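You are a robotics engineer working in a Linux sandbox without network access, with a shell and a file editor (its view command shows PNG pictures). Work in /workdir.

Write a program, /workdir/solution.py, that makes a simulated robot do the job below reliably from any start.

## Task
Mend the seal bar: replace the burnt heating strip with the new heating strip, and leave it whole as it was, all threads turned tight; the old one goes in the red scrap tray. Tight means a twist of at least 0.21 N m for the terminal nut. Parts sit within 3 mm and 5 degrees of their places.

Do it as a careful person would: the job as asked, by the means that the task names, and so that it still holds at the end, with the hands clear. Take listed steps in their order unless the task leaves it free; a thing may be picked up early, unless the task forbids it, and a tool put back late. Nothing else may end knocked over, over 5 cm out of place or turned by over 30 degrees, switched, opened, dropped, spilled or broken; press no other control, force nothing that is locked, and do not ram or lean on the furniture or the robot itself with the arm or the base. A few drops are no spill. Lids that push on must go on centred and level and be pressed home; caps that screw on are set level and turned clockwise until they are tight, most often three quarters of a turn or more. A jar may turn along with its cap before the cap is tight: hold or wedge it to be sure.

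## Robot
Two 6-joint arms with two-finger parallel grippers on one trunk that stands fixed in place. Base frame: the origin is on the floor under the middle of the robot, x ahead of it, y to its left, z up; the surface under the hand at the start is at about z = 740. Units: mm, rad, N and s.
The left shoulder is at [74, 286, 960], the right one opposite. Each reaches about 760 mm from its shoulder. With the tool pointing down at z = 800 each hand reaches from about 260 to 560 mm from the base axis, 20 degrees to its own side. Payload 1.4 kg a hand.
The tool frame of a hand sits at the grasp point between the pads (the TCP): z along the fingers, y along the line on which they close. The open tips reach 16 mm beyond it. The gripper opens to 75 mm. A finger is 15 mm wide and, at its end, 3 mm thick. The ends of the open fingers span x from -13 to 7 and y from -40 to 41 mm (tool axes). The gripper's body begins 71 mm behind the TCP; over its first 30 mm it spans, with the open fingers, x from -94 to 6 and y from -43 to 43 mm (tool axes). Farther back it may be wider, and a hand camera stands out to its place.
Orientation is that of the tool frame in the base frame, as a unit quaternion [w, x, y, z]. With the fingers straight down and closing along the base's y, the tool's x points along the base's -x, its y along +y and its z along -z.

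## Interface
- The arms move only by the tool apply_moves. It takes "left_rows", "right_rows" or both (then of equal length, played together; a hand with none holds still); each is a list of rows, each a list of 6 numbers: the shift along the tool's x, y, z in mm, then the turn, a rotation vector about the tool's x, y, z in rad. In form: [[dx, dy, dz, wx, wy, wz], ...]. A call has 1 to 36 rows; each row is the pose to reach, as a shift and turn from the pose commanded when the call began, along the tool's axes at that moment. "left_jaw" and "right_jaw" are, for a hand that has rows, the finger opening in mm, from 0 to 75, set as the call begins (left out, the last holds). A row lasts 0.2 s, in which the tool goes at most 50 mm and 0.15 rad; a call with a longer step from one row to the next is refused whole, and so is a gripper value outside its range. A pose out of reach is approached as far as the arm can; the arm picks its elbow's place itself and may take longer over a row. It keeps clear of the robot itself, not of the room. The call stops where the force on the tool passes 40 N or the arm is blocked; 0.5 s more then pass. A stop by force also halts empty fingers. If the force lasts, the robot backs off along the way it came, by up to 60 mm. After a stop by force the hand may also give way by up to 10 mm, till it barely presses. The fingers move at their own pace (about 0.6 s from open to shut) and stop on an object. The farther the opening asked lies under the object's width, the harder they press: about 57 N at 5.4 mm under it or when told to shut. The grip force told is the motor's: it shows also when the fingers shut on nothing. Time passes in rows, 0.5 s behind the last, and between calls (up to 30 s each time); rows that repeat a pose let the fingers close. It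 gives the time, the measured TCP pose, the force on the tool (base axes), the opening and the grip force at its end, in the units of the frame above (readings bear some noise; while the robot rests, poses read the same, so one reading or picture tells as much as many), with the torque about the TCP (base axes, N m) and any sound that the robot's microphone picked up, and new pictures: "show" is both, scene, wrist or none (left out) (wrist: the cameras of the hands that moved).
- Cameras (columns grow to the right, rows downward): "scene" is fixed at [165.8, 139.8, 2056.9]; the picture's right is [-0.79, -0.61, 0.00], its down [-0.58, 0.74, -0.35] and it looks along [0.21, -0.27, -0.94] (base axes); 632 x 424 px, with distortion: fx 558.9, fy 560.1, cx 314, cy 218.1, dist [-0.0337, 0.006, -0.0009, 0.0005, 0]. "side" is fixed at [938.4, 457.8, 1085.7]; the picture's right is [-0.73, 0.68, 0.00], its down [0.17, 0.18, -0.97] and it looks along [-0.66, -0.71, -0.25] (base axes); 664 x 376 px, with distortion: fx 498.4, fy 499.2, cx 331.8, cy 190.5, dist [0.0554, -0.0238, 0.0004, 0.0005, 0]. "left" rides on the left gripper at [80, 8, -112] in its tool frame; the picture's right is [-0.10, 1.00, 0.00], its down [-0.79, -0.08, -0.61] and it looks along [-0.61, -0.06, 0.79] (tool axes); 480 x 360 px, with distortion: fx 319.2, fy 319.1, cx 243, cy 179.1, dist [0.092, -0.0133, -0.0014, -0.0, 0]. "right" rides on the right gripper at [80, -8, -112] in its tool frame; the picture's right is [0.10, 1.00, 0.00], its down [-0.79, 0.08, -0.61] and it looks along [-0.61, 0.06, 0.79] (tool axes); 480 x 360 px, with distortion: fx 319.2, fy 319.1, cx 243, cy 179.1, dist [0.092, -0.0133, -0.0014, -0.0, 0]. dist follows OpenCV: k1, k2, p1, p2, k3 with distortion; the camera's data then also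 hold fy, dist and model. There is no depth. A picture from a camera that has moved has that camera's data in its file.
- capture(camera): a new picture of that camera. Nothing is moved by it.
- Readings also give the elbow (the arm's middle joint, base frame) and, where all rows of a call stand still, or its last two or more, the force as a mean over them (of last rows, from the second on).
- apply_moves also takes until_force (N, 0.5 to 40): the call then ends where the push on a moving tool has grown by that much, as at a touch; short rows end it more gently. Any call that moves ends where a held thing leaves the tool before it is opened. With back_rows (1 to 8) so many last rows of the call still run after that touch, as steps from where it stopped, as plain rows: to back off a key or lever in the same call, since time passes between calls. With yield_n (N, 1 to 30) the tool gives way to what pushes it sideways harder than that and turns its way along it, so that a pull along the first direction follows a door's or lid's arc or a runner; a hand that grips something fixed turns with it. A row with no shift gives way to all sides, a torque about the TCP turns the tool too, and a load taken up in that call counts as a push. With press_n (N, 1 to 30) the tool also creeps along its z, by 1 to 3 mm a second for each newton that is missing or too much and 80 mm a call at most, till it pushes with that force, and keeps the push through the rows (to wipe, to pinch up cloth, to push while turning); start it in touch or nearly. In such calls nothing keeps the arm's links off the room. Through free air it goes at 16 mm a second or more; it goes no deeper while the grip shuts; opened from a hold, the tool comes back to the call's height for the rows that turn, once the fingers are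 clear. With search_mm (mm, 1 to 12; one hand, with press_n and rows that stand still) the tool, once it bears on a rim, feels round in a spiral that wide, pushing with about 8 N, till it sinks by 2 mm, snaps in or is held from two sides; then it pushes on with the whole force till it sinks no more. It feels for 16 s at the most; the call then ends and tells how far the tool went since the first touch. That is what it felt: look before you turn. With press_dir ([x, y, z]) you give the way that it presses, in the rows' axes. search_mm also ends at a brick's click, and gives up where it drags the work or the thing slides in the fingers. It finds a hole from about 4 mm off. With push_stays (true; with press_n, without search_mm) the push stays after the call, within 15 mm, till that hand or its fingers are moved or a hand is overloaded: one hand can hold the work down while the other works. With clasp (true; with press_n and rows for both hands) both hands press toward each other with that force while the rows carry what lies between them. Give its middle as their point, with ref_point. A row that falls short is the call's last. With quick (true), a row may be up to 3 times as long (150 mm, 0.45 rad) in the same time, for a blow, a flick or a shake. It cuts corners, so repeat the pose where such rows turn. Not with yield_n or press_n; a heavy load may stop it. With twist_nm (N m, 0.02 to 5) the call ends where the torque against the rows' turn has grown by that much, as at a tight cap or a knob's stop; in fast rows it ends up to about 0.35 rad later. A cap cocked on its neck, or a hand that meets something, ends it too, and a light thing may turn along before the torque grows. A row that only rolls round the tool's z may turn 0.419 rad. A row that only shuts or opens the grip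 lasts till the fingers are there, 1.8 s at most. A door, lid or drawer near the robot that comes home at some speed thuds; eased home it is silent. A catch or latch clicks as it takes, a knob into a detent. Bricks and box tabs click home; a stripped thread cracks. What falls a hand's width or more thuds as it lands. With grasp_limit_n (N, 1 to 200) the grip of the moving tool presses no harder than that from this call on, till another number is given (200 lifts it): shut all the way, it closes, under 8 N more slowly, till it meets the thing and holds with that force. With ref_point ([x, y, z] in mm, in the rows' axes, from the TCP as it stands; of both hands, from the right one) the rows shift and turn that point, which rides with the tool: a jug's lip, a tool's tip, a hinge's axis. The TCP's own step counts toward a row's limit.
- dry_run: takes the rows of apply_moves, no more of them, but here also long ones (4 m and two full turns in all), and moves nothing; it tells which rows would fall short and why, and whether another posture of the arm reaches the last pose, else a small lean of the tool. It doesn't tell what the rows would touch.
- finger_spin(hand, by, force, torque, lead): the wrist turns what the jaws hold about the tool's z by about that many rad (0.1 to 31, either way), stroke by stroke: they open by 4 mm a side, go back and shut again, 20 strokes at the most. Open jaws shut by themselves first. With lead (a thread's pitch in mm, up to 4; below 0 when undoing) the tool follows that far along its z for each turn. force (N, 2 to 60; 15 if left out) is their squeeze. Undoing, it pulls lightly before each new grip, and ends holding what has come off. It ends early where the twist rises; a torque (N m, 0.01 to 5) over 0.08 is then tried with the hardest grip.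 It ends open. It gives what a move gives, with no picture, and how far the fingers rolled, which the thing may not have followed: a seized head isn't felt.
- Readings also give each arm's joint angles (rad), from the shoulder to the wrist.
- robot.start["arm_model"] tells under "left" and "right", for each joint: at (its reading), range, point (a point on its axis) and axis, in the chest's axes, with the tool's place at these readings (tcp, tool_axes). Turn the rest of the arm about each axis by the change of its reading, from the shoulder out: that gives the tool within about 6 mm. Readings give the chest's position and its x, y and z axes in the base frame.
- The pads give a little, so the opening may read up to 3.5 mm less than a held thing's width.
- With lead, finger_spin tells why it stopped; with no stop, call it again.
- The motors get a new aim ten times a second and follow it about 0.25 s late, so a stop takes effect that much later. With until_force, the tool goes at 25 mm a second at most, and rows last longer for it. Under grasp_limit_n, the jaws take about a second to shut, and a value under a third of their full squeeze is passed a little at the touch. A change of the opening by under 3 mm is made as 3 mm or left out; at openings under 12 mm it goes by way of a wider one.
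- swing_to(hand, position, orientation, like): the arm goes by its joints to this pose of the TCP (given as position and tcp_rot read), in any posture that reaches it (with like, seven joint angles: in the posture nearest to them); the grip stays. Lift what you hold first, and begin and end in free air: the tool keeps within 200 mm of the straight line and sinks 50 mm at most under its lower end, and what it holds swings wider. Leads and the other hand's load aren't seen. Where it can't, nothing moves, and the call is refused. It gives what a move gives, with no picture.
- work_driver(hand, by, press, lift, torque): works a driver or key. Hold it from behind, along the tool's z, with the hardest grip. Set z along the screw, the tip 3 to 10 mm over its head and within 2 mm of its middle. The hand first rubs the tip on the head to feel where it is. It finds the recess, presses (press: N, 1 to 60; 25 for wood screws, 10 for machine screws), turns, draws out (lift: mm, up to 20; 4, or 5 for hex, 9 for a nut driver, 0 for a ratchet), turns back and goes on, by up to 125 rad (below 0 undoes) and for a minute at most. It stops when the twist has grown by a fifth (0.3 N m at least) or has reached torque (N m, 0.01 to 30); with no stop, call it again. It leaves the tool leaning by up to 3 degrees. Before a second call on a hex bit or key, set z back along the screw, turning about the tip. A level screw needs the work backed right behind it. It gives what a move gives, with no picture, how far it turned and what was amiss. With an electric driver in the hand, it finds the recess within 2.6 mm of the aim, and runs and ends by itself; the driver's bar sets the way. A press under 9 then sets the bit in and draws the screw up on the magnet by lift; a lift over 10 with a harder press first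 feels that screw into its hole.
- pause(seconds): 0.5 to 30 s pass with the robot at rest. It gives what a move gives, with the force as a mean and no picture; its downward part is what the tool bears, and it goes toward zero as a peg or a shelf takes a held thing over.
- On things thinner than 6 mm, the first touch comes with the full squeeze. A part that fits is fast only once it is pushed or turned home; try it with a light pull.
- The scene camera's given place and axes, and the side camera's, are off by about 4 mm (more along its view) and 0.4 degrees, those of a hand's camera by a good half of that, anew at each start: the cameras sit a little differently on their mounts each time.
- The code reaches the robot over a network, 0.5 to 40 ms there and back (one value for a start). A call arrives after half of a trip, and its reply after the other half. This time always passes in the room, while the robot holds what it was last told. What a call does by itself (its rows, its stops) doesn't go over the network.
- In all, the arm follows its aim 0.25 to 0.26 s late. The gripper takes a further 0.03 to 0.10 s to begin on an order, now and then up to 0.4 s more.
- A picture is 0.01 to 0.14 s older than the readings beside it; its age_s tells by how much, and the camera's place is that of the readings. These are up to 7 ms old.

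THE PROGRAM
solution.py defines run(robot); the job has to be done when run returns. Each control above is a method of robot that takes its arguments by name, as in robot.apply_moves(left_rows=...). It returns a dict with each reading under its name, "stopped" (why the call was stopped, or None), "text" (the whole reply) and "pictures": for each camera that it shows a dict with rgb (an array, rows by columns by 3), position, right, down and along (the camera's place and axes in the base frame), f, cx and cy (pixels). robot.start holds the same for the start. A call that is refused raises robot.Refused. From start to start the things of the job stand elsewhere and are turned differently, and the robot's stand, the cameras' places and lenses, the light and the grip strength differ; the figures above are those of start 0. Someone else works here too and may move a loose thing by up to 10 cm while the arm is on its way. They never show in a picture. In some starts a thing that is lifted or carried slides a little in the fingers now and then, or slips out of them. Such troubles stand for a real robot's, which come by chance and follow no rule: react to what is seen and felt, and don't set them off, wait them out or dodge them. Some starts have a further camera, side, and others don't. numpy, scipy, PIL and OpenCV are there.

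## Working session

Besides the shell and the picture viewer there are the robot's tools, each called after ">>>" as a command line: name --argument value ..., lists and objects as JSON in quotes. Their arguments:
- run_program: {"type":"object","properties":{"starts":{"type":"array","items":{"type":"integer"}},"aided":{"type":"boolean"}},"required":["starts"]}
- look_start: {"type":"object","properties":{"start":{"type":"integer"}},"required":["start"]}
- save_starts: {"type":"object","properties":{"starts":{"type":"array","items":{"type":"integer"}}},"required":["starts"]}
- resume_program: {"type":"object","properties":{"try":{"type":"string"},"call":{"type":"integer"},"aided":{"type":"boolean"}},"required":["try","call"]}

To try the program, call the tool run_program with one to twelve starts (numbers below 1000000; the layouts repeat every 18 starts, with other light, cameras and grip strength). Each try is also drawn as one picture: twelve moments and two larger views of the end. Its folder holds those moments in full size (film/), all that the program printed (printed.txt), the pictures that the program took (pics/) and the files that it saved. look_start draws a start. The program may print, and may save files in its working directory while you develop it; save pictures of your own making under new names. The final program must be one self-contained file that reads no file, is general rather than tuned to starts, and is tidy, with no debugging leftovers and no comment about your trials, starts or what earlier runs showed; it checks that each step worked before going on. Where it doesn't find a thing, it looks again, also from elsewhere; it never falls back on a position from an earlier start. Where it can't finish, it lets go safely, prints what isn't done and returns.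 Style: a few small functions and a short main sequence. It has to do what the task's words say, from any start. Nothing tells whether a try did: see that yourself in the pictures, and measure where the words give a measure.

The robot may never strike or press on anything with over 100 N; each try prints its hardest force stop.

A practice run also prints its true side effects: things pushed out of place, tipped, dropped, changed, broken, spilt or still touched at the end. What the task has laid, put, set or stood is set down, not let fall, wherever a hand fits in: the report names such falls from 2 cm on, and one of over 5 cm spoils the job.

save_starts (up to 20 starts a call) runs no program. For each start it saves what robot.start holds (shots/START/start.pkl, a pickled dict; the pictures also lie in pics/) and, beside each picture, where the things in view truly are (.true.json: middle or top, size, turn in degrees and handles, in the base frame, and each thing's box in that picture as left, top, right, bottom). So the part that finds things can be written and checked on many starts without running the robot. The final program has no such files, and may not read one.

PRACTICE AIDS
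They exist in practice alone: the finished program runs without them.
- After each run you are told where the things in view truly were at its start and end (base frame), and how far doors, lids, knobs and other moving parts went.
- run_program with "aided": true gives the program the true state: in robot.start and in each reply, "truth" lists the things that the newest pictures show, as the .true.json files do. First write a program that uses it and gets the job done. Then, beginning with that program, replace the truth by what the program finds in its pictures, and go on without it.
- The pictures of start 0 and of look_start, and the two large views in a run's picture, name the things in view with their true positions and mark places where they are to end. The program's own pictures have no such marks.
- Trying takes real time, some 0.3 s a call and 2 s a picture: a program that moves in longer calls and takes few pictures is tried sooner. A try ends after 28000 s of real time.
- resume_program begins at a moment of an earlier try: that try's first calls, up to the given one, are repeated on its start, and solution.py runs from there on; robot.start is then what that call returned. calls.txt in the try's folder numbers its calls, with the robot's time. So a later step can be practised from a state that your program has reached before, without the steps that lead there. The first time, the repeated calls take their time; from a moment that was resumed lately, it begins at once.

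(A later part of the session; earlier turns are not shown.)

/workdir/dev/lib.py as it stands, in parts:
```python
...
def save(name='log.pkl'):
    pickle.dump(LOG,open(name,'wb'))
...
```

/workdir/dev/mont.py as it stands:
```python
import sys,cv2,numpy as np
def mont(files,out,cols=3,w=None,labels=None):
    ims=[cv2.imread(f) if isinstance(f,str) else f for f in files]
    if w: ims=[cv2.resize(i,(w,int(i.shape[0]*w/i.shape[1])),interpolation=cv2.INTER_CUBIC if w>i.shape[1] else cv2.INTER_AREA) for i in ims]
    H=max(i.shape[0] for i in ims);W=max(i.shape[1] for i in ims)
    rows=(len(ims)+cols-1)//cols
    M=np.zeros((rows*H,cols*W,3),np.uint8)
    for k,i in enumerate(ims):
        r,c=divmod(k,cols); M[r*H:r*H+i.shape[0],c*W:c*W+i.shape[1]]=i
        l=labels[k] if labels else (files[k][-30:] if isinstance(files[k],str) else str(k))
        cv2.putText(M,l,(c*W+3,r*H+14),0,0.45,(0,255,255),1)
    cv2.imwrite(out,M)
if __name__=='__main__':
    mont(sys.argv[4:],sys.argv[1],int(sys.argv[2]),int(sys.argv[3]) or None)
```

>>> run_program --starts '[120006,120007,120008,120009,120011,120012,120013,120016,120018,120019,120021,120022]'

```text
start 120006: the program ran to its end; ended at 1475 s after 573 calls; force stops 0; side effects: none; picture: runs/089_start120006/film.png
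truly, at the start (base frame, mm): new heating strip middle [526.0, -239.0, 756.0], turned -132.0 degrees; non-stick cover middle [439.0, -206.0, 775.0], turned -135.0 degrees; end clamp middle [546.0, -99.0, 787.0], turned -135.0 degrees; end clamp middle [333.0, -312.0, 787.0], turned 45.0 degrees; terminal nut middle [551.0, -94.0, 802.0], turned -135.0 degrees; terminal nut middle [327.0, -318.0, 802.0], turned -135.0 degrees; burnt heating strip middle [439.0, -206.0, 778.0], turned -135.0 degrees; scrap top [377.0, -72.0, 744.0], turned -139.0 degrees; seal bar middle [439.0, -206.0, 775.0], turned -135.0 degrees; red scrap tray middle [377.0, -72.0, 752.0], turned -139.0 degrees; strip rest middle [544.0, -256.0, 747.0], turned -132.0 degrees; leaflet middle [582.0, -495.0, 873.0], turned -142.0 degrees; figure six type block middle [81.0, -503.0, 761.0], turned -135.0 degrees; figure eight type block middle [128.0, -549.0, 761.0], turned -135.0 degrees; figure seven type block middle [175.0, -596.0, 761.0], turned -135.0 degrees; type tray middle [87.0, -544.0, 746.0], turned -135.0 degrees
truly, at the end (base frame, mm): new heating strip middle [439.0, -206.0, 778.0], turned -135.0 degrees; non-stick cover middle [440.0, -206.0, 775.0], turned -135.0 degrees; end clamp middle [546.0, -99.0, 787.0], turned -135.0 degrees; end clamp middle [332.0, -312.0, 787.0], turned 43.0 degrees; terminal nut middle [551.0, -95.0, 802.0], turned -164.0 degrees; terminal nut middle [327.0, -317.0, 802.0], turned 162.0 degrees; burnt heating strip middle [376.0, -74.0, 746.0], turned -139.0 degrees; scrap top [377.0, -72.0, 744.0], turned -139.0 degrees; figure six type block middle [81.0, -503.0, 761.0], turned -135.0 degrees; slash type block middle [46.0, -538.0, 761.0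], turned -135.0 degrees; figure eight type block middle [128.0, -549.0, 761.0], turned -135.0 degrees; slash type block middle [-1.0, -491.0, 761.0], turned -135.0 degrees; figure two type block middle [93.0, -585.0, 761.0], turned -135.0 degrees; type tray middle [87.0, -544.0, 746.0], turned -135.0 degrees; figure seven type block middle [175.0, -596.0, 761.0], turned -135.0 degrees; figure four type block middle [139.0, -631.0, 761.0], turned -135.0 degrees
stopped in row 7 (right hand): the held thing left the tool; the commanded pose is now the measured one
the terminal nut is not seen at its place
stopped in row 8 (right hand): the held thing left the tool; the commanded pose is now the measured one
the terminal nut does not go on

start 120007: the program ran to its end; ended at 1454 s after 550 calls; force stops 0; side effects: none; picture: runs/089_start120007/film.png
truly, at the start (base frame, mm): new heating strip middle [451.0, -179.0, 756.0], turned -130.0 degrees; non-stick cover middle [439.0, -64.0, 775.0], turned -135.0 degrees; end clamp middle [546.0, 42.0, 787.0], turned -135.0 degrees; end clamp middle [333.0, -171.0, 787.0], turned 45.0 degrees; terminal nut middle [551.0, 47.0, 802.0], turned -135.0 degrees; terminal nut middle [327.0, -176.0, 802.0], turned -135.0 degrees; scrap top [342.0, 28.0, 744.0], turned -135.0 degrees; seal bar middle [439.0, -64.0, 775.0], turned -135.0 degrees; red scrap tray middle [342.0, 28.0, 752.0], turned -135.0 degrees; strip rest middle [470.0, -195.0, 747.0], turned -130.0 degrees; figure eight type block middle [128.0, -408.0, 761.0], turned -135.0 degrees; figure seven type block middle [175.0, -455.0, 761.0], turned -135.0 degrees; leaflet middle [641.0, -307.0, 873.0], turned -131.0 degrees; type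 tray middle [87.0, -402.0, 746.0], turned -135.0 degrees; figure four type block middle [139.0, -490.0, 761.0], turned -135.0 degrees
truly, at the end (base frame, mm): new heating strip middle [439.0, -64.0, 778.0], turned -135.0 degrees; non-stick cover middle [438.0, -65.0, 775.0], turned -135.0 degrees; end clamp middle [547.0, 41.0, 787.0], turned -135.0 degrees; end clamp middle [333.0, -171.0, 787.0], turned 43.0 degrees; terminal nut middle [551.0, 47.0, 802.0], turned 167.0 degrees; terminal nut middle [327.0, -176.0, 802.0], turned 65.0 degrees; burnt heating strip middle [344.0, 28.0, 746.0], turned -136.0 degrees; scrap top [342.0, 28.0, 744.0], turned -136.0 degrees; figure two type block middle [93.0, -443.0, 761.0], turned -135.0 degrees; figure four type block middle [139.0, -490.0, 761.0], turned -135.0 degrees; figure eight type block middle [128.0, -408.0, 761.0], turned -135.0 degrees; figure seven type block middle [175.0, -455.0, 761.0], turned -135.0 degrees; slash type block middle [46.0, -397.0, 761.0], turned -135.0 degrees; figure six type block middle [81.0, -361.0, 761.0], turned -135.0 degrees; type tray middle [87.0, -402.0, 746.0], turned -135.0 degrees; dash type block middle [35.0, -315.0, 761.0], turned -135.0 degrees
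the clamp has turned under the nut
the terminal nut is not seen at its place

start 120008: the program ran to its end; ended at 1347 s after 481 calls; force stops 0; side effects: none; picture: runs/089_start120008/film.png
truly, at the start (base frame, mm): new heating strip middle [434.0, -194.0, 756.0], turned -136.0 degrees; non-stick cover middle [368.0, -135.0, 775.0], turned -135.0 degrees; end clamp middle [475.0, -29.0, 787.0], turned -135.0 degrees; end clamp middle [262.0, -242.0, 787.0], turned 45.0 degrees; terminal nut middle [480.0, -23.0, 802.0], turned -135.0 degrees; terminal nut middle [257.0, -247.0, 802.0], turned -135.0 degrees; burnt heating strip middle [368.0, -135.0, 778.0], turned -135.0 degrees; scrap top [300.0, -38.0, 744.0], turned -140.0 degrees; red scrap tray middle [300.0, -38.0, 752.0], turned -140.0 degrees; seal bar middle [368.0, -135.0, 775.0], turned -135.0 degrees; strip rest middle [452.0, -212.0, 747.0], turned -136.0 degrees; leaflet middle [638.0, -306.0, 873.0], turned -145.0 degrees
truly, at the end (base frame, mm): new heating strip middle [368.0, -136.0, 778.0], turned -135.0 degrees; non-stick cover middle [369.0, -136.0, 775.0], turned -135.0 degrees; end clamp middle [475.0, -29.0, 787.0], turned -136.0 degrees; end clamp middle [261.0, -242.0, 787.0], turned 44.0 degrees; terminal nut middle [480.0, -24.0, 802.0], turned 132.0 degrees; terminal nut middle [256.0, -247.0, 802.0], turned 164.0 degrees; burnt heating strip middle [299.0, -37.0, 746.0], turned -140.0 degrees; scrap top [298.0, -37.0, 744.0], turned -140.0 degrees; figure seven type block middle [104.0, -525.0, 761.0], turned -135.0 degrees; figure eight type block middle [57.0, -479.0, 761.0], turned -135.0 degrees; figure four type block middle [68.0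, -561.0, 761.0], turned -135.0 degrees; figure two type block middle [22.0, -514.0, 761.0], turned -135.0 degrees; type tray middle [16.0, -473.0, 746.0], turned -135.0 degrees; frame nut middle [-155.0, -460.0, 748.0], turned 45.0 degrees; type holder middle [-169.0, -658.0, 761.0], turned -135.0 degrees; clamp frame middle [-67.0, -761.0, 750.0], turned -135.0 degrees
the end clamp is not seen at its place

start 120009: the program ran to its end; ended at 1596 s after 640 calls; force stops 0; side effects: none; picture: runs/089_start120009/film.png
truly, at the start (base frame, mm): new heating strip middle [423.0, -275.0, 756.0], turned -139.0 degrees; non-stick cover middle [368.0, -206.0, 775.0], turned -135.0 degrees; end clamp middle [475.0, -99.0, 787.0], turned -135.0 degrees; end clamp middle [262.0, -312.0, 787.0], turned 45.0 degrees; terminal nut middle [480.0, -94.0, 802.0], turned -135.0 degrees; terminal nut middle [257.0, -318.0, 802.0], turned -135.0 degrees; scrap top [294.0, -117.0, 744.0], turned -142.0 degrees; seal bar middle [368.0, -206.0, 775.0], turned -135.0 degrees; red scrap tray middle [294.0, -117.0, 752.0], turned -142.0 degrees; strip rest middle [440.0, -294.0, 747.0], turned -139.0 degrees; leaflet middle [584.0, -421.0, 873.0], turned -137.0 degrees
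truly, at the end (base frame, mm): new heating strip middle [369.0, -207.0, 778.0], turned -135.0 degrees; non-stick cover middle [369.0, -207.0, 775.0], turned -135.0 degrees; end clamp middle [475.0, -101.0, 787.0], turned -135.0 degrees; end clamp middle [262.0, -313.0, 787.0], turned 44.0 degrees; terminal nut middle [480.0, -95.0, 802.0], turned 133.0 degrees; terminal nut middle [256.0, -318.0, 802.0], turned 143.0 degrees; burnt heating strip middle [297.0, -118.0, 746.0], turned -142.0 degrees; scrap top [293.0, -116.0, 744.0], turned -142.0 degrees; figure eight type block middle [57.0, -549.0, 761.0], turned -135.0 degrees; figure six type block middle [10.0, -503.0, 761.0], turned -135.0 degrees; figure seven type block middle [104.0, -596.0, 761.0], turned -135.0 degrees; figure two type block middle [22.0, -585.0, 761.0], turned -135.0 degrees; slash type block middle [-25.0, -538.0, 761.0], turned -135.0 degrees; type tray middle [16.0, -544.0, 746.0], turned -135.0 degrees; figure four type block middle [68.0, -631.0, 761.0], turned -135.0 degrees; slash type block middle [-72.0, -491.0, 761.0], turned -135.0 degrees
the end clamp does not go on
the end clamp does not go on
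the end clamp is not seen at its place
the clamp has turned under the nut

start 120011: the program ran to its end; ended at 1557 s after 614 calls; force stops 0; side effects: none; picture: runs/089_start120011/film.png
truly, at the start (base frame, mm): new heating strip middle [436.0, 104.0, 756.0], turned -92.0 degrees; non-stick cover middle [356.0, 115.0, 775.0], turned -90.0 degrees; end clamp middle [356.0, 265.0, 787.0], turned -90.0 degrees; end clamp middle [356.0, -35.0, 787.0], turned 90.0 degrees; terminal nut middle [356.0, 273.0, 802.0], turned -90.0 degrees; terminal nut middle [356.0, -43.0, 802.0], turned -90.0 degrees; scrap top [238.0, -4.0, 744.0], turned -79.0 degrees; red scrap tray middle [238.0, -4.0, 752.0], turned -79.0 degrees; seal bar middle [356.0, 115.0, 775.0], turned -90.0 degrees; strip rest middle [461.0, 104.0, 747.0], turned -92.0 degrees; dash type block middle [247.0, -348.0, 761.0], turned -90.0 degrees; figure six type block middle [313.0, -348.0, 761.0], turned -90.0 degrees; leaflet middle [659.0, 156.0, 873.0], turned -89.0 degrees; figure eight type block middle [379.0, -348.0, 761.0], turned -90.0 degrees; type tray middle [346.0, -373.0, 746.0], turned -90.0 degrees; figure seven type block middle [445.0, -348.0, 761.0], turned -90.0 degrees
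truly, at the end (base frame, mm): new heating strip middle [355.0, 114.0, 778.0], turned -90.0 degrees; non-stick cover middle [355.0, 116.0, 775.0], turned -90.0 degrees; end clamp middle [356.0, 266.0, 787.0], turned -88.0 degrees; end clamp middle [355.0, -36.0, 787.0], turned 87.0 degrees; terminal nut middle [356.0, 272.0, 802.0], turned -153.0 degrees; terminal nut middle [356.0, -44.0, 802.0], turned -163.0 degrees; burnt heating strip middle [237.0, -3.0, 746.0], turned -79.0 degrees; scrap top [238.0, -4.0, 744.0], turned -79.0 degrees; frame nut middle [216.0, -485.0, 748.0], turned 90.0 degrees; slash type block middle [247.0, -398.0, 761.0], turned -90.0 degrees; dash type block middle [247.0, -348.0, 761.0], turned -90.0 degrees; seal bar middle [356.0, 114.0, 775.0], turned -90.0 degrees; slash type block middle [313.0, -398.0, 761.0], turned -90.0 degrees; figure six type block middle [313.0, -348.0, 761.0], turned -90.0 degrees; type tray middle [346.0, -373.0, 746.0], turned -90.0 degrees; strip rest middle [460.0, 104.0, 747.0], turned -92.0 degrees
the clamp has turned under the nut
the clamp has turned under the nut
the terminal nut is not seen at its place
stopped in row 9 (left hand): the held thing left the tool; the commanded pose is now the measured one

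start 120012: the program ran to its end; ended at 1320 s after 534 calls; force stops 0; side effects: none; picture: runs/089_start120012/film.png
truly, at the start (base frame, mm): new heating strip middle [537.0, -245.0, 756.0], turned -132.0 degrees; non-stick cover middle [510.0, -135.0, 775.0], turned -135.0 degrees; end clamp middle [616.0, -29.0, 787.0], turned -135.0 degrees; end clamp middle [403.0, -242.0, 787.0], turned 45.0 degrees; terminal nut middle [622.0, -23.0, 802.0], turned -135.0 degrees; terminal nut middle [398.0, -247.0, 802.0], turned -135.0 degrees; scrap top [457.0, 7.0, 744.0], turned -137.0 degrees; seal bar middle [510.0, -135.0, 775.0], turned -135.0 degrees; red scrap tray middle [457.0, 7.0, 752.0], turned -137.0 degrees; dash type block middle [105.0, -385.0, 761.0], turned -135.0 degrees; strip rest middle [556.0, -261.0, 747.0], turned -132.0 degrees; figure six type block middle [152.0, -432.0, 761.0], turned -135.0 degrees; figure eight type block middle [199.0, -479.0, 761.0], turned -135.0 degrees; type tray middle [158.0, -473.0, 746.0], turned -135.0 degrees; slash type block middle [117.0, -467.0, 761.0], turned -135.0 degrees; figure seven type block middle [245.0, -525.0, 761.0], turned -135.0 degrees
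truly, at the end (base frame, mm): new heating strip middle [510.0, -136.0, 778.0], turned -135.0 degrees; non-stick cover middle [510.0, -136.0, 775.0], turned -135.0 degrees; end clamp middle [617.0, -29.0, 787.0], turned -137.0 degrees; end clamp middle [402.0, -242.0, 787.0], turned 46.0 degrees; terminal nut middle [622.0, -24.0, 802.0], turned 73.0 degrees; terminal nut middle [397.0, -247.0, 802.0], turned 176.0 degrees; burnt heating strip middle [463.0, 10.0, 746.0], turned -137.0 degrees; scrap top [459.0, 8.0, 744.0], turned -137.0 degrees; slash type block middle [117.0, -467.0, 761.0], turned -135.0 degrees; figure two type block middle [163.0, -514.0, 761.0], turned -135.0 degrees; figure six type block middle [152.0, -432.0, 761.0], turned -135.0 degrees; figure eight type block middle [199.0, -479.0, 761.0], turned -135.0 degrees; dash type block middle [105.0, -385.0, 761.0], turned -135.0 degrees; type tray middle [158.0, -473.0, 746.0], turned -135.0 degrees; figure four type block middle [210.0, -561.0, 761.0], turned -135.0 degrees; figure seven type block middle [245.0, -525.0, 761.0], turned -135.0 degrees

start 120013: the program ran to its end; ended at 1322 s after 506 calls; force stops 0; side effects: none; picture: runs/089_start120013/film.png
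truly, at the start (base frame, mm): new heating strip middle [416.0, -196.0, 756.0], turned -134.0 degrees; non-stick cover middle [368.0, -135.0, 775.0], turned -135.0 degrees; end clamp middle [475.0, -29.0, 787.0], turned -135.0 degrees; end clamp middle [262.0, -242.0, 787.0], turned 45.0 degrees; terminal nut middle [480.0, -23.0, 802.0], turned -135.0 degrees; terminal nut middle [257.0, -247.0, 802.0], turned -135.0 degrees; burnt heating strip middle [368.0, -135.0, 778.0], turned -135.0 degrees; scrap top [362.0, 19.0, 744.0], turned -142.0 degrees; strip rest middle [434.0, -214.0, 747.0], turned -134.0 degrees; seal bar middle [368.0, -135.0, 775.0], turned -135.0 degrees; leaflet middle [622.0, -306.0, 873.0], turned -130.0 degrees; red scrap tray middle [362.0, 19.0, 752.0], turned -142.0 degrees; figure seven type block middle [104.0, -525.0, 761.0], turned -135.0 degrees
truly, at the end (base frame, mm): new heating strip middle [368.0, -136.0, 778.0], turned -135.0 degrees; non-stick cover middle [368.0, -136.0, 775.0], turned -135.0 degrees; end clamp middle [475.0, -29.0, 787.0], turned -135.0 degrees; end clamp middle [262.0, -242.0, 787.0], turned 45.0 degrees; terminal nut middle [480.0, -24.0, 802.0], turned 171.0 degrees; terminal nut middle [256.0, -247.0, 802.0], turned 145.0 degrees; burnt heating strip middle [361.0, 17.0, 746.0], turned -142.0 degrees; scrap top [362.0, 19.0, 744.0], turned -142.0 degrees; figure eight type block middle [57.0, -479.0, 761.0], turned -135.0 degrees; figure seven type block middle [104.0, -525.0, 761.0], turned -135.0 degrees; figure two type block middle [22.0, -514.0, 761.0], turned -135.0 degrees; figure four type block middle [68.0, -561.0, 761.0], turned -135.0 degrees; slash type block middle [-25.0, -467.0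, 761.0], turned -135.0 degrees; type tray middle [16.0, -473.0, 746.0], turned -135.0 degrees; red scrap tray middle [362.0, 19.0, 752.0], turned -142.0 degrees; type holder middle [-169.0, -658.0, 761.0], turned -135.0 degrees
stopped in row 5 (right hand): the held thing left the tool; the commanded pose is now the measured one
the cover is not midway between the studs

start 120016: the program ran to its end; ended at 1408 s after 543 calls; force stops 0; side effects: none; picture: runs/089_start120016/film.png
truly, at the start (base frame, mm): new heating strip middle [484.0, 61.0, 756.0], turned -90.0 degrees; non-stick cover middle [406.0, -35.0, 775.0], turned -90.0 degrees; end clamp middle [406.0, 115.0, 787.0], turned -90.0 degrees; end clamp middle [406.0, -185.0, 787.0], turned 90.0 degrees; terminal nut middle [406.0, 123.0, 802.0], turned -90.0 degrees; terminal nut middle [406.0, -193.0, 802.0], turned -90.0 degrees; scrap top [296.0, -76.0, 744.0], turned -90.0 degrees; dash type block middle [297.0, -498.0, 761.0], turned -90.0 degrees; figure six type block middle [363.0, -498.0, 761.0], turned -90.0 degrees; slash type block middle [297.0, -548.0, 761.0], turned -90.0 degrees; slash type block middle [363.0, -548.0, 761.0], turned -90.0 degrees; figure eight type block middle [429.0, -498.0, 761.0], turned -90.0 degrees; type tray middle [396.0, -523.0, 746.0], turned -90.0 degrees; figure two type block middle [429.0, -548.0, 761.0], turned -90.0 degrees; frame nut middle [266.0, -635.0, 748.0], turned 90.0 degrees; figure seven type block middle [495.0, -498.0, 761.0], turned -90.0 degrees
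truly, at the end (base frame, mm): new heating strip middle [407.0, -36.0, 778.0], turned -90.0 degrees; non-stick cover middle [408.0, -35.0, 775.0], turned -90.0 degrees; end clamp middle [407.0, 115.0, 787.0], turned -90.0 degrees; end clamp middle [406.0, -187.0, 787.0], turned 90.0 degrees; terminal nut middle [407.0, 123.0, 802.0], turned -153.0 degrees; terminal nut middle [405.0, -193.0, 802.0], turned -149.0 degrees; burnt heating strip middle [297.0, -74.0, 746.0], turned -90.0 degrees; scrap top [298.0, -76.0, 744.0], turned -90.0 degrees; dash type block middle [297.0, -498.0, 761.0], turned -90.0 degrees; slash type block middle [297.0, -548.0, 761.0], turned -90.0 degrees; frame nut middle [266.0, -635.0, 748.0], turned 90.0 degrees; figure six type block middle [363.0, -498.0, 761.0], turned -90.0 degrees; slash type block middle [363.0, -548.0, 761.0], turned -90.0 degrees; type tray middle [396.0, -523.0, 746.0], turned -90.0 degrees; figure eight type block middle [429.0, -498.0, 761.0], turned -90.0 degrees; figure two type block middle [429.0, -548.0, 761.0], turned -90.0 degrees
the cover does not go down
the clamp has turned under the nut

start 120018: the program ran to its end; ended at 1437 s after 551 calls; force stops 0; side effects: none; picture: runs/089_start120018/film.png
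truly, at the start (base frame, mm): new heating strip middle [603.0, 47.0, 756.0], turned -78.0 degrees; non-stick cover middle [506.0, -35.0, 775.0], turned -90.0 degrees; end clamp middle [506.0, 116.0, 787.0], turned -90.0 degrees; end clamp middle [506.0, -185.0, 787.0], turned 90.0 degrees; terminal nut middle [506.0, 123.0, 802.0], turned -90.0 degrees; terminal nut middle [506.0, -193.0, 802.0], turned -90.0 degrees; scrap top [370.0, -81.0, 744.0], turned -90.0 degrees; dash type block middle [397.0, -498.0, 761.0], turned -90.0 degrees; figure six type block middle [463.0, -498.0, 761.0], turned -90.0 degrees; slash type block middle [463.0, -548.0, 761.0], turned -90.0 degrees; frame nut middle [366.0, -635.0, 748.0], turned 90.0 degrees; type tray middle [496.0, -523.0, 746.0], turned -90.0 degrees; figure eight type block middle [529.0, -498.0, 761.0], turned -90.0 degrees; figure two type block middle [529.0, -548.0, 761.0], turned -90.0 degrees; red scrap tray middle [370.0, -81.0, 752.0], turned -90.0 degrees; figure seven type block middle [595.0, -498.0, 761.0], turned -90.0 degrees
truly, at the end (base frame, mm): new heating strip middle [506.0, -35.0, 778.0], turned -90.0 degrees; non-stick cover middle [506.0, -34.0, 775.0], turned -90.0 degrees; end clamp middle [505.0, 116.0, 787.0], turned -89.0 degrees; end clamp middle [506.0, -186.0, 787.0], turned 89.0 degrees; terminal nut middle [505.0, 123.0, 802.0], turned -149.0 degrees; terminal nut middle [505.0, -193.0, 802.0], turned -153.0 degrees; burnt heating strip middle [370.0, -84.0, 746.0], turned -91.0 degrees; scrap top [370.0, -80.0, 744.0], turned -90.0 degrees; dash type block middle [397.0, -498.0, 761.0], turned -90.0 degrees; slash type block middle [397.0, -548.0, 761.0], turned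 -90.0 degrees; frame nut middle [366.0, -635.0, 748.0], turned 90.0 degrees
the clamp has turned under the nut

start 120019: the program ran to its end; ended at 1343 s after 513 calls; force stops 0; side effects: none; picture: runs/089_start120019/film.png
truly, at the start (base frame, mm): new heating strip middle [494.0, -194.0, 756.0], turned -137.0 degrees; non-stick cover middle [439.0, -135.0, 775.0], turned -135.0 degrees; end clamp middle [546.0, -29.0, 787.0], turned -135.0 degrees; end clamp middle [333.0, -241.0, 787.0], turned 45.0 degrees; terminal nut middle [551.0, -23.0, 802.0], turned -135.0 degrees; terminal nut middle [327.0, -247.0, 802.0], turned -135.0 degrees; scrap top [316.0, -109.0, 744.0], turned -131.0 degrees; seal bar middle [439.0, -135.0, 775.0], turned -135.0 degrees; red scrap tray middle [316.0, -109.0, 752.0], turned -131.0 degrees; strip rest middle [511.0, -212.0, 747.0], turned -137.0 degrees; leaflet middle [601.0, -417.0, 873.0], turned -125.0 degrees; figure eight type block middle [128.0, -479.0, 761.0], turned -135.0 degrees; figure seven type block middle [175.0, -525.0, 761.0], turned -135.0 degrees; figure six type block middle [81.0, -432.0, 761.0], turned -135.0 degrees; type tray middle [87.0, -473.0, 746.0], turned -135.0 degrees; figure two type block middle [93.0, -514.0, 761.0], turned -135.0 degrees
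truly, at the end (base frame, mm): new heating strip middle [438.0, -135.0, 778.0], turned -135.0 degrees; non-stick cover middle [438.0, -135.0, 775.0], turned -135.0 degrees; end clamp middle [545.0, -28.0, 787.0], turned -135.0 degrees; end clamp middle [333.0, -242.0, 787.0], turned 44.0 degrees; terminal nut middle [551.0, -24.0, 802.0], turned 140.0 degrees; terminal nut middle [327.0, -247.0, 802.0], turned 142.0 degrees; burnt heating strip middle [317.0, -110.0, 746.0], turned -131.0 degrees; scrap top [317.0, -110.0, 744.0], turned -131.0 degrees; figure two type block middle [93.0, -514.0, 761.0], turned -135.0 degrees; figure eight type block middle [128.0, -479.0, 761.0], turned -135.0 degrees; slash type block middle [46.0, -467.0, 761.0], turned -135.0 degrees; figure six type block middle [81.0, -432.0, 761.0], turned -135.0 degrees; figure four type block middle [139.0, -561.0, 761.0], turned -135.0 degrees; figure seven type block middle [175.0, -525.0, 761.0], turned -135.0 degrees; type tray middle [87.0, -473.0, 746.0], turned -135.0 degrees; slash type block middle [-1.0, -421.0, 761.0], turned -135.0 degrees
the clamp has turned under the nut

start 120021: the program ran to its end; ended at 1589 s after 731 calls; force stops 0; side effects: none; picture: runs/089_start120021/film.png
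truly, at the start (base frame, mm): new heating strip middle [596.0, -240.0, 756.0], turned -127.0 degrees; non-stick cover middle [474.0, -171.0, 775.0], turned -135.0 degrees; end clamp middle [581.0, -64.0, 787.0], turned -135.0 degrees; end clamp middle [368.0, -277.0, 787.0], turned 45.0 degrees; terminal nut middle [586.0, -59.0, 802.0], turned -135.0 degrees; terminal nut middle [363.0, -282.0, 802.0], turned -135.0 degrees; scrap top [456.0, -1.0, 744.0], turned -130.0 degrees; seal bar middle [474.0, -171.0, 775.0], turned -135.0 degrees; red scrap tray middle [456.0, -1.0, 752.0], turned -130.0 degrees; figure eight type block middle [163.0, -514.0, 761.0], turned -135.0 degrees; type tray middle [122.0, -508.0, 746.0], turned -135.0 degrees; strip rest middle [616.0, -255.0, 747.0], turned -127.0 degrees; figure two type block middle [128.0, -549.0, 761.0], turned -135.0 degrees
truly, at the end (base frame, mm): new heating strip middle [439.0, -144.0, 773.0], turned -119.0 degrees; non-stick cover middle [434.0, -482.0, 748.0], turned -136.0 degrees; end clamp middle [392.0, -392.0, 747.0], turned 158.0 degrees; end clamp middle [377.0, -458.0, 747.0], turned -22.0 degrees; terminal nut middle [520.0, -245.0, 748.0], turned 115.0 degrees; terminal nut middle [430.0, -335.0, 748.0], turned 177.0 degrees; burnt heating strip middle [454.0, -2.0, 746.0], turned -130.0 degrees; scrap top [456.0, 0.0, 744.0], turned -130.0 degrees; figure six type block middle [117.0, -467.0, 761.0], turned -135.0 degrees; slash type block middle [81.0, -503.0, 761.0], turned -135.0 degrees; figure eight type block middle [163.0, -514.0, 761.0], turned -135.0 degrees; figure two type block middle [128.0, -549.0, 761.0], turned -135.0 degrees; type tray middle [122.0, -508.0, 746.0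], turned -135.0 degrees; figure seven type block middle [210.0, -561.0, 761.0], turned -135.0 degrees; figure four type block middle [175.0, -596.0, 761.0], turned -135.0 degrees; frame nut middle [-49.0, -496.0, 748.0], turned 45.0 degrees
the cover does not go on
the cover does not go down
the cover does not go on
the cover does not go on
the cover does not go on
the cover does not go on
the cover does not go on
the cover does not go on
giving up after 8 attempts; not done: put the cover back, put a clamp back, put a clamp back, put a nut back, tighten it, put a nut back, tighten it, check the cover

start 120022: the program ran to its end; ended at 1218 s after 453 calls; force stops 0; side effects: none; picture: runs/089_start120022/film.png
truly, at the start (base frame, mm): new heating strip middle [479.0, -227.0, 756.0], turned -141.0 degrees; non-stick cover middle [368.0, -206.0, 775.0], turned -135.0 degrees; end clamp middle [475.0, -99.0, 787.0], turned -135.0 degrees; end clamp middle [262.0, -312.0, 787.0], turned 45.0 degrees; terminal nut middle [480.0, -94.0, 802.0], turned -135.0 degrees; terminal nut middle [257.0, -318.0, 802.0], turned -135.0 degrees; scrap top [359.0, -60.0, 744.0], turned -137.0 degrees; red scrap tray middle [359.0, -60.0, 752.0], turned -137.0 degrees; seal bar middle [368.0, -206.0, 775.0], turned -135.0 degrees; strip rest middle [495.0, -247.0, 747.0], turned -141.0 degrees; leaflet middle [519.0, -480.0, 873.0], turned -136.0 degrees
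truly, at the end (base frame, mm): new heating strip middle [369.0, -206.0, 778.0], turned -135.0 degrees; non-stick cover middle [370.0, -206.0, 775.0], turned -135.0 degrees; end clamp middle [476.0, -99.0, 787.0], turned -134.0 degrees; end clamp middle [262.0, -313.0, 787.0], turned 43.0 degrees; terminal nut middle [481.0, -94.0, 802.0], turned 172.0 degrees; terminal nut middle [257.0, -317.0, 802.0], turned 142.0 degrees; burnt heating strip middle [360.0, -64.0, 746.0], turned -137.0 degrees; scrap top [361.0, -62.0, 744.0], turned -137.0 degrees; figure eight type block middle [57.0, -549.0, 761.0], turned -135.0 degrees; figure six type block middle [10.0, -503.0, 761.0], turned -135.0 degrees; figure seven type block middle [104.0, -596.0, 761.0], turned -135.0 degrees; figure two type block middle [22.0, -585.0, 761.0], turned -135.0 degrees; slash type block middle [-25.0, -538.0, 761.0], turned -135.0 degrees; type tray middle [16.0, -544.0, 746.0], turned -135.0 degrees; figure four type block middle [68.0, -631.0, 761.0], turned -135.0 degrees; slash type block middle [-72.0, -491.0, 761.0], turned -135.0 degrees
```

```bash
cd /workdir; ls runs/089_start120021 runs/089_start120021/film; ls runs/089_start120021/pics | wc -l; ls runs/089_start120021/pics | tr '\n' ' ' | head -c 4000; echo; cut -c1-150 runs/089_start120021/calls.txt | sed -n 1,10p
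```

```text
runs/089_start120021:
calls.txt
film
film.png
pics
printed.txt
solution.py

runs/089_start120021/film:
00_0s.png
01_61s.png
02_118s.png
03_195s.png
04_316s.png
05_447s.png
06_679s.png
07_876s.png
08_1048s.png
09_1224s.png
10_1365s.png
11_1589s.png
280
000_left.json 000_left.png 000_right.json 000_right.png 000_scene.json 000_scene.png 000_side.json 000_side.png 004_scene.json 004_scene.png 007_scene.json 007_scene.png 010_scene.json 010_scene.png 014_right.json 014_right.png 017_right.json 017_right.png 019_right.json 019_right.png 022_right.json 022_right.png 024_right.json 024_right.png 088_right.json 088_right.png 091_right.json 091_right.png 094_right.json 094_right.png 099_right.json 099_right.png 101_right.json 101_right.png 104_right.json 104_right.png 110_right.json 110_right.png 113_right.json 113_right.png 115_right.json 115_right.png 118_right.json 118_right.png 120_right.json 120_right.png 166_right.json 166_right.png 168_right.json 168_right.png 170_right.json 170_right.png 174_right.json 174_right.png 176_right.json 176_right.png 180_right.json 180_right.png 185_right.json 185_right.png 188_right.json 188_right.png 190_right.json 190_right.png 194_right.json 194_right.png 198_right.json 198_right.png 203_right.json 203_right.png 206_right.json 206_right.png 208_right.json 208_right.png 212_right.json 212_right.png 216_right.json 216_right.png 221_right.json 221_right.png 224_right.json 224_right.png 226_right.json 226_right.png 230_right.json 230_right.png 233_right.json 233_right.png 238_right.json 238_right.png 242_right.json 242_right.png 244_right.json 244_right.png 248_right.json 248_right.png 251_right.json 251_right.png 256_right.json 256_right.png 259_scene.json 259_scene.png 262_right.json 262_right.png 264_right.json 264_right.png 268_right.json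 268_right.png 270_right.json 270_right.png 272_right.json 272_right.png 303_right.json 303_right.png 306_right.json 306_right.png 309_right.json 309_right.png 312_right.json 312_right.png 314_right.json 314_right.png 318_right.json 318_right.png 320_right.json 320_right.png 322_right.json 322_right.png 357_right.json 357_right.png 362_right.json 362_right.png 365_right.json 365_right.png 367_right.json 367_right.png 371_right.json 371_right.png 373_right.json 373_right.png 375_right.json 375_right.png 392_right.json 392_right.png 396_right.json 396_right.png 401_right.json 401_right.png 404_scene.json 404_scene.png 407_right.json 407_right.png 409_right.json 409_right.png 412_right.json 412_right.png 414_right.json 414_right.png 416_right.json 416_right.png 420_right.json 420_right.png 422_right.json 422_right.png 424_right.json 424_right.png 459_right.json 459_right.png 464_right.json 464_right.png 467_scene.json 467_scene.png 470_right.json 470_right.png 472_right.json 472_right.png 475_right.json 475_right.png 477_right.json 477_right.png 481_right.json 481_right.png 483_right.json 483_right.png 485_right.json 485_right.png 519_right.json 519_right.png 525_right.json 525_right.png 528_scene.json 528_scene.png 531_right.json 531_right.png 533_right.json 533_right.png 536_right.json 536_right.png 538_right.json 538_right.png 542_right.json 542_right.png 544_right.json 544_right.png 546_right.json 546_right.png 580_right.json 580_right.png 585_right.json 585_right.png 588_scene.json 588_scene.png 591_right.json 591_right.png 593_right.json 593_right.png 595_right.json 595_right.png 597_right.json 597_right.png 601_right.json 601_right.png 604_right.json 604_right.png 609_right.json 609_right.png 612_right.json 612_right.png 614_right.json 614_right.png 618_right.json 618_right.png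 620_right.json 620_right.png 622_right.json 622_right.png 657_right.json 657_right.png 663_right.json 663_right.png 666_scene.json 666_scene.png 669_right.json 669_right.png 671_right.json 671_right.png 674_right.json 674_right.png 676_right.json 676_right.png 680_right.json 680_right.png 682_right.json 682_right.png 684_right.json 684_right.png 718_right.json 718_right.png 723_right.json 723_right.png 726_scene.json 726_scene.png 729_right.json 729_right.png 731_right.json 731_right.png 733_right.json 733_right.png 735_right.json 735_right.png 739_right.json 739_right.png 741_right.json 741_right.png 743_right.json 743_right.png 77
1 3.4 s apply_moves
2 7.0 s apply_moves
3 7.0 s capture
4 8.9 s apply_moves
5 10.9 s apply_moves
6 10.9 s capture
7 12.9 s apply_moves
8 14.8 s apply_moves
9 14.8 s capture
10 41.4 s apply_moves
```

View /workdir/runs/089_start120021/film.png

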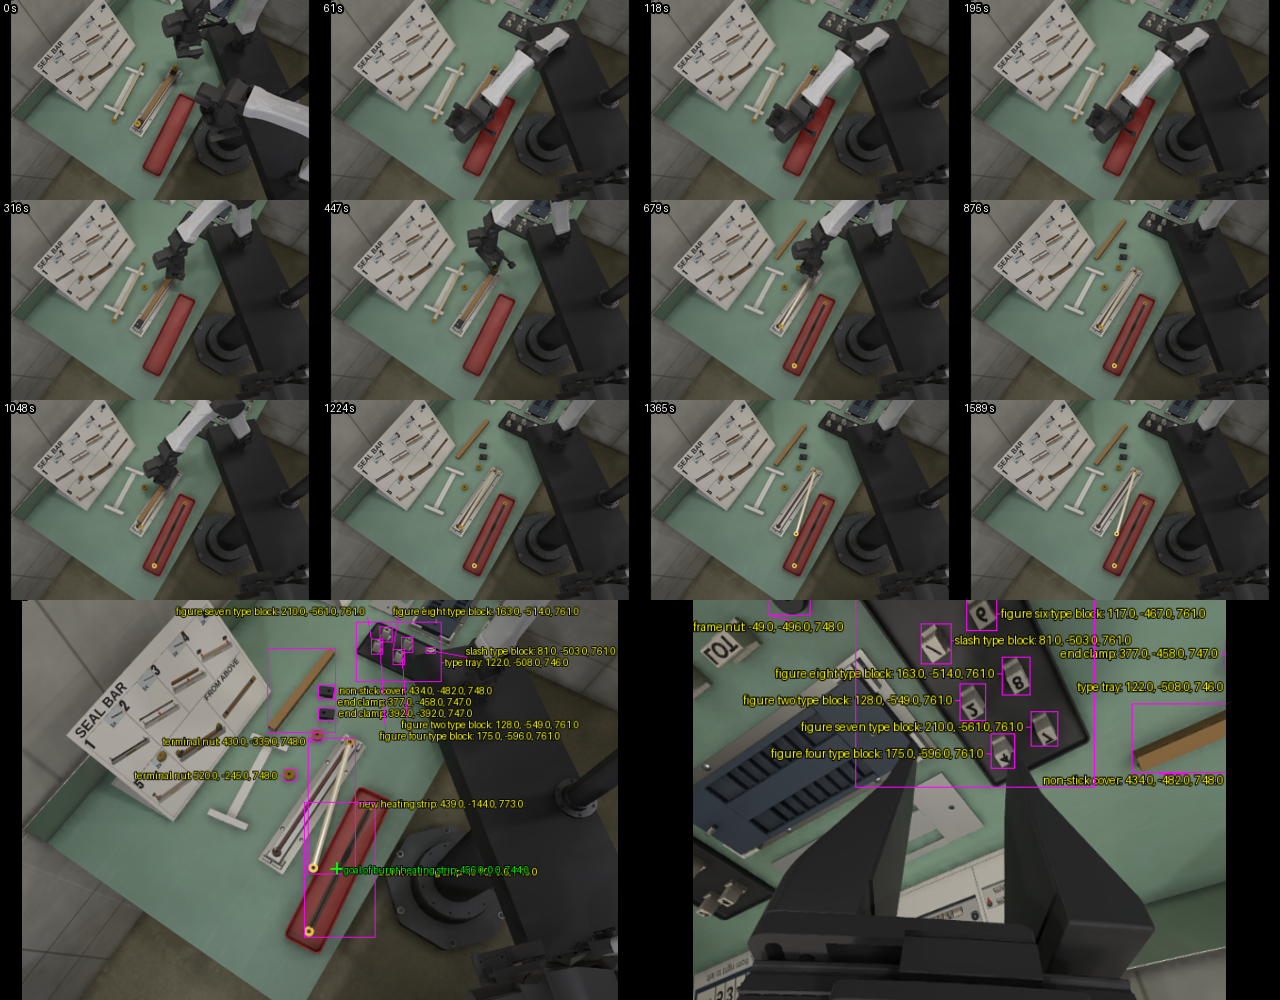

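```bash
cd /workdir && P=runs/089_start120021/pics; python dev/mont.py view/m89.jpg 3 480 $P/272_right.png $P/303_right.png $P/306_right.png $P/309_right.png $P/322_right.png $P/404_scene.png; python - <<'E'
from PIL import Image
P='/workdir/runs/089_start120021/pics/'
a=Image.open(P+'309_right.png').resize((1200,900),Image.LANCZOS); a.save('/workdir/view/m89b.png')
E
grep -n "check_far_end\|def wary_fit\|def peer\|def leeway\|def fit(\|def attempt\|def recover\|def run\|def mend\|def survey\|def examine\|def look" dev/main.py
```

```text
109:def leeway(*sigma):
392:def fit(view, movers, others, frame, doubt, tries=600):
415:def wary_fit(view, movers, others, frame, narrow, wide, margin):
921:    def survey(self):
941:    def look(self, arm, *targets):
1007:    def peer(self, part, points):
1024:    def examine(self, part):
1276:            self.check_far_end(part)
1290:    def check_far_end(self, part):
1674:def run(robot):
```

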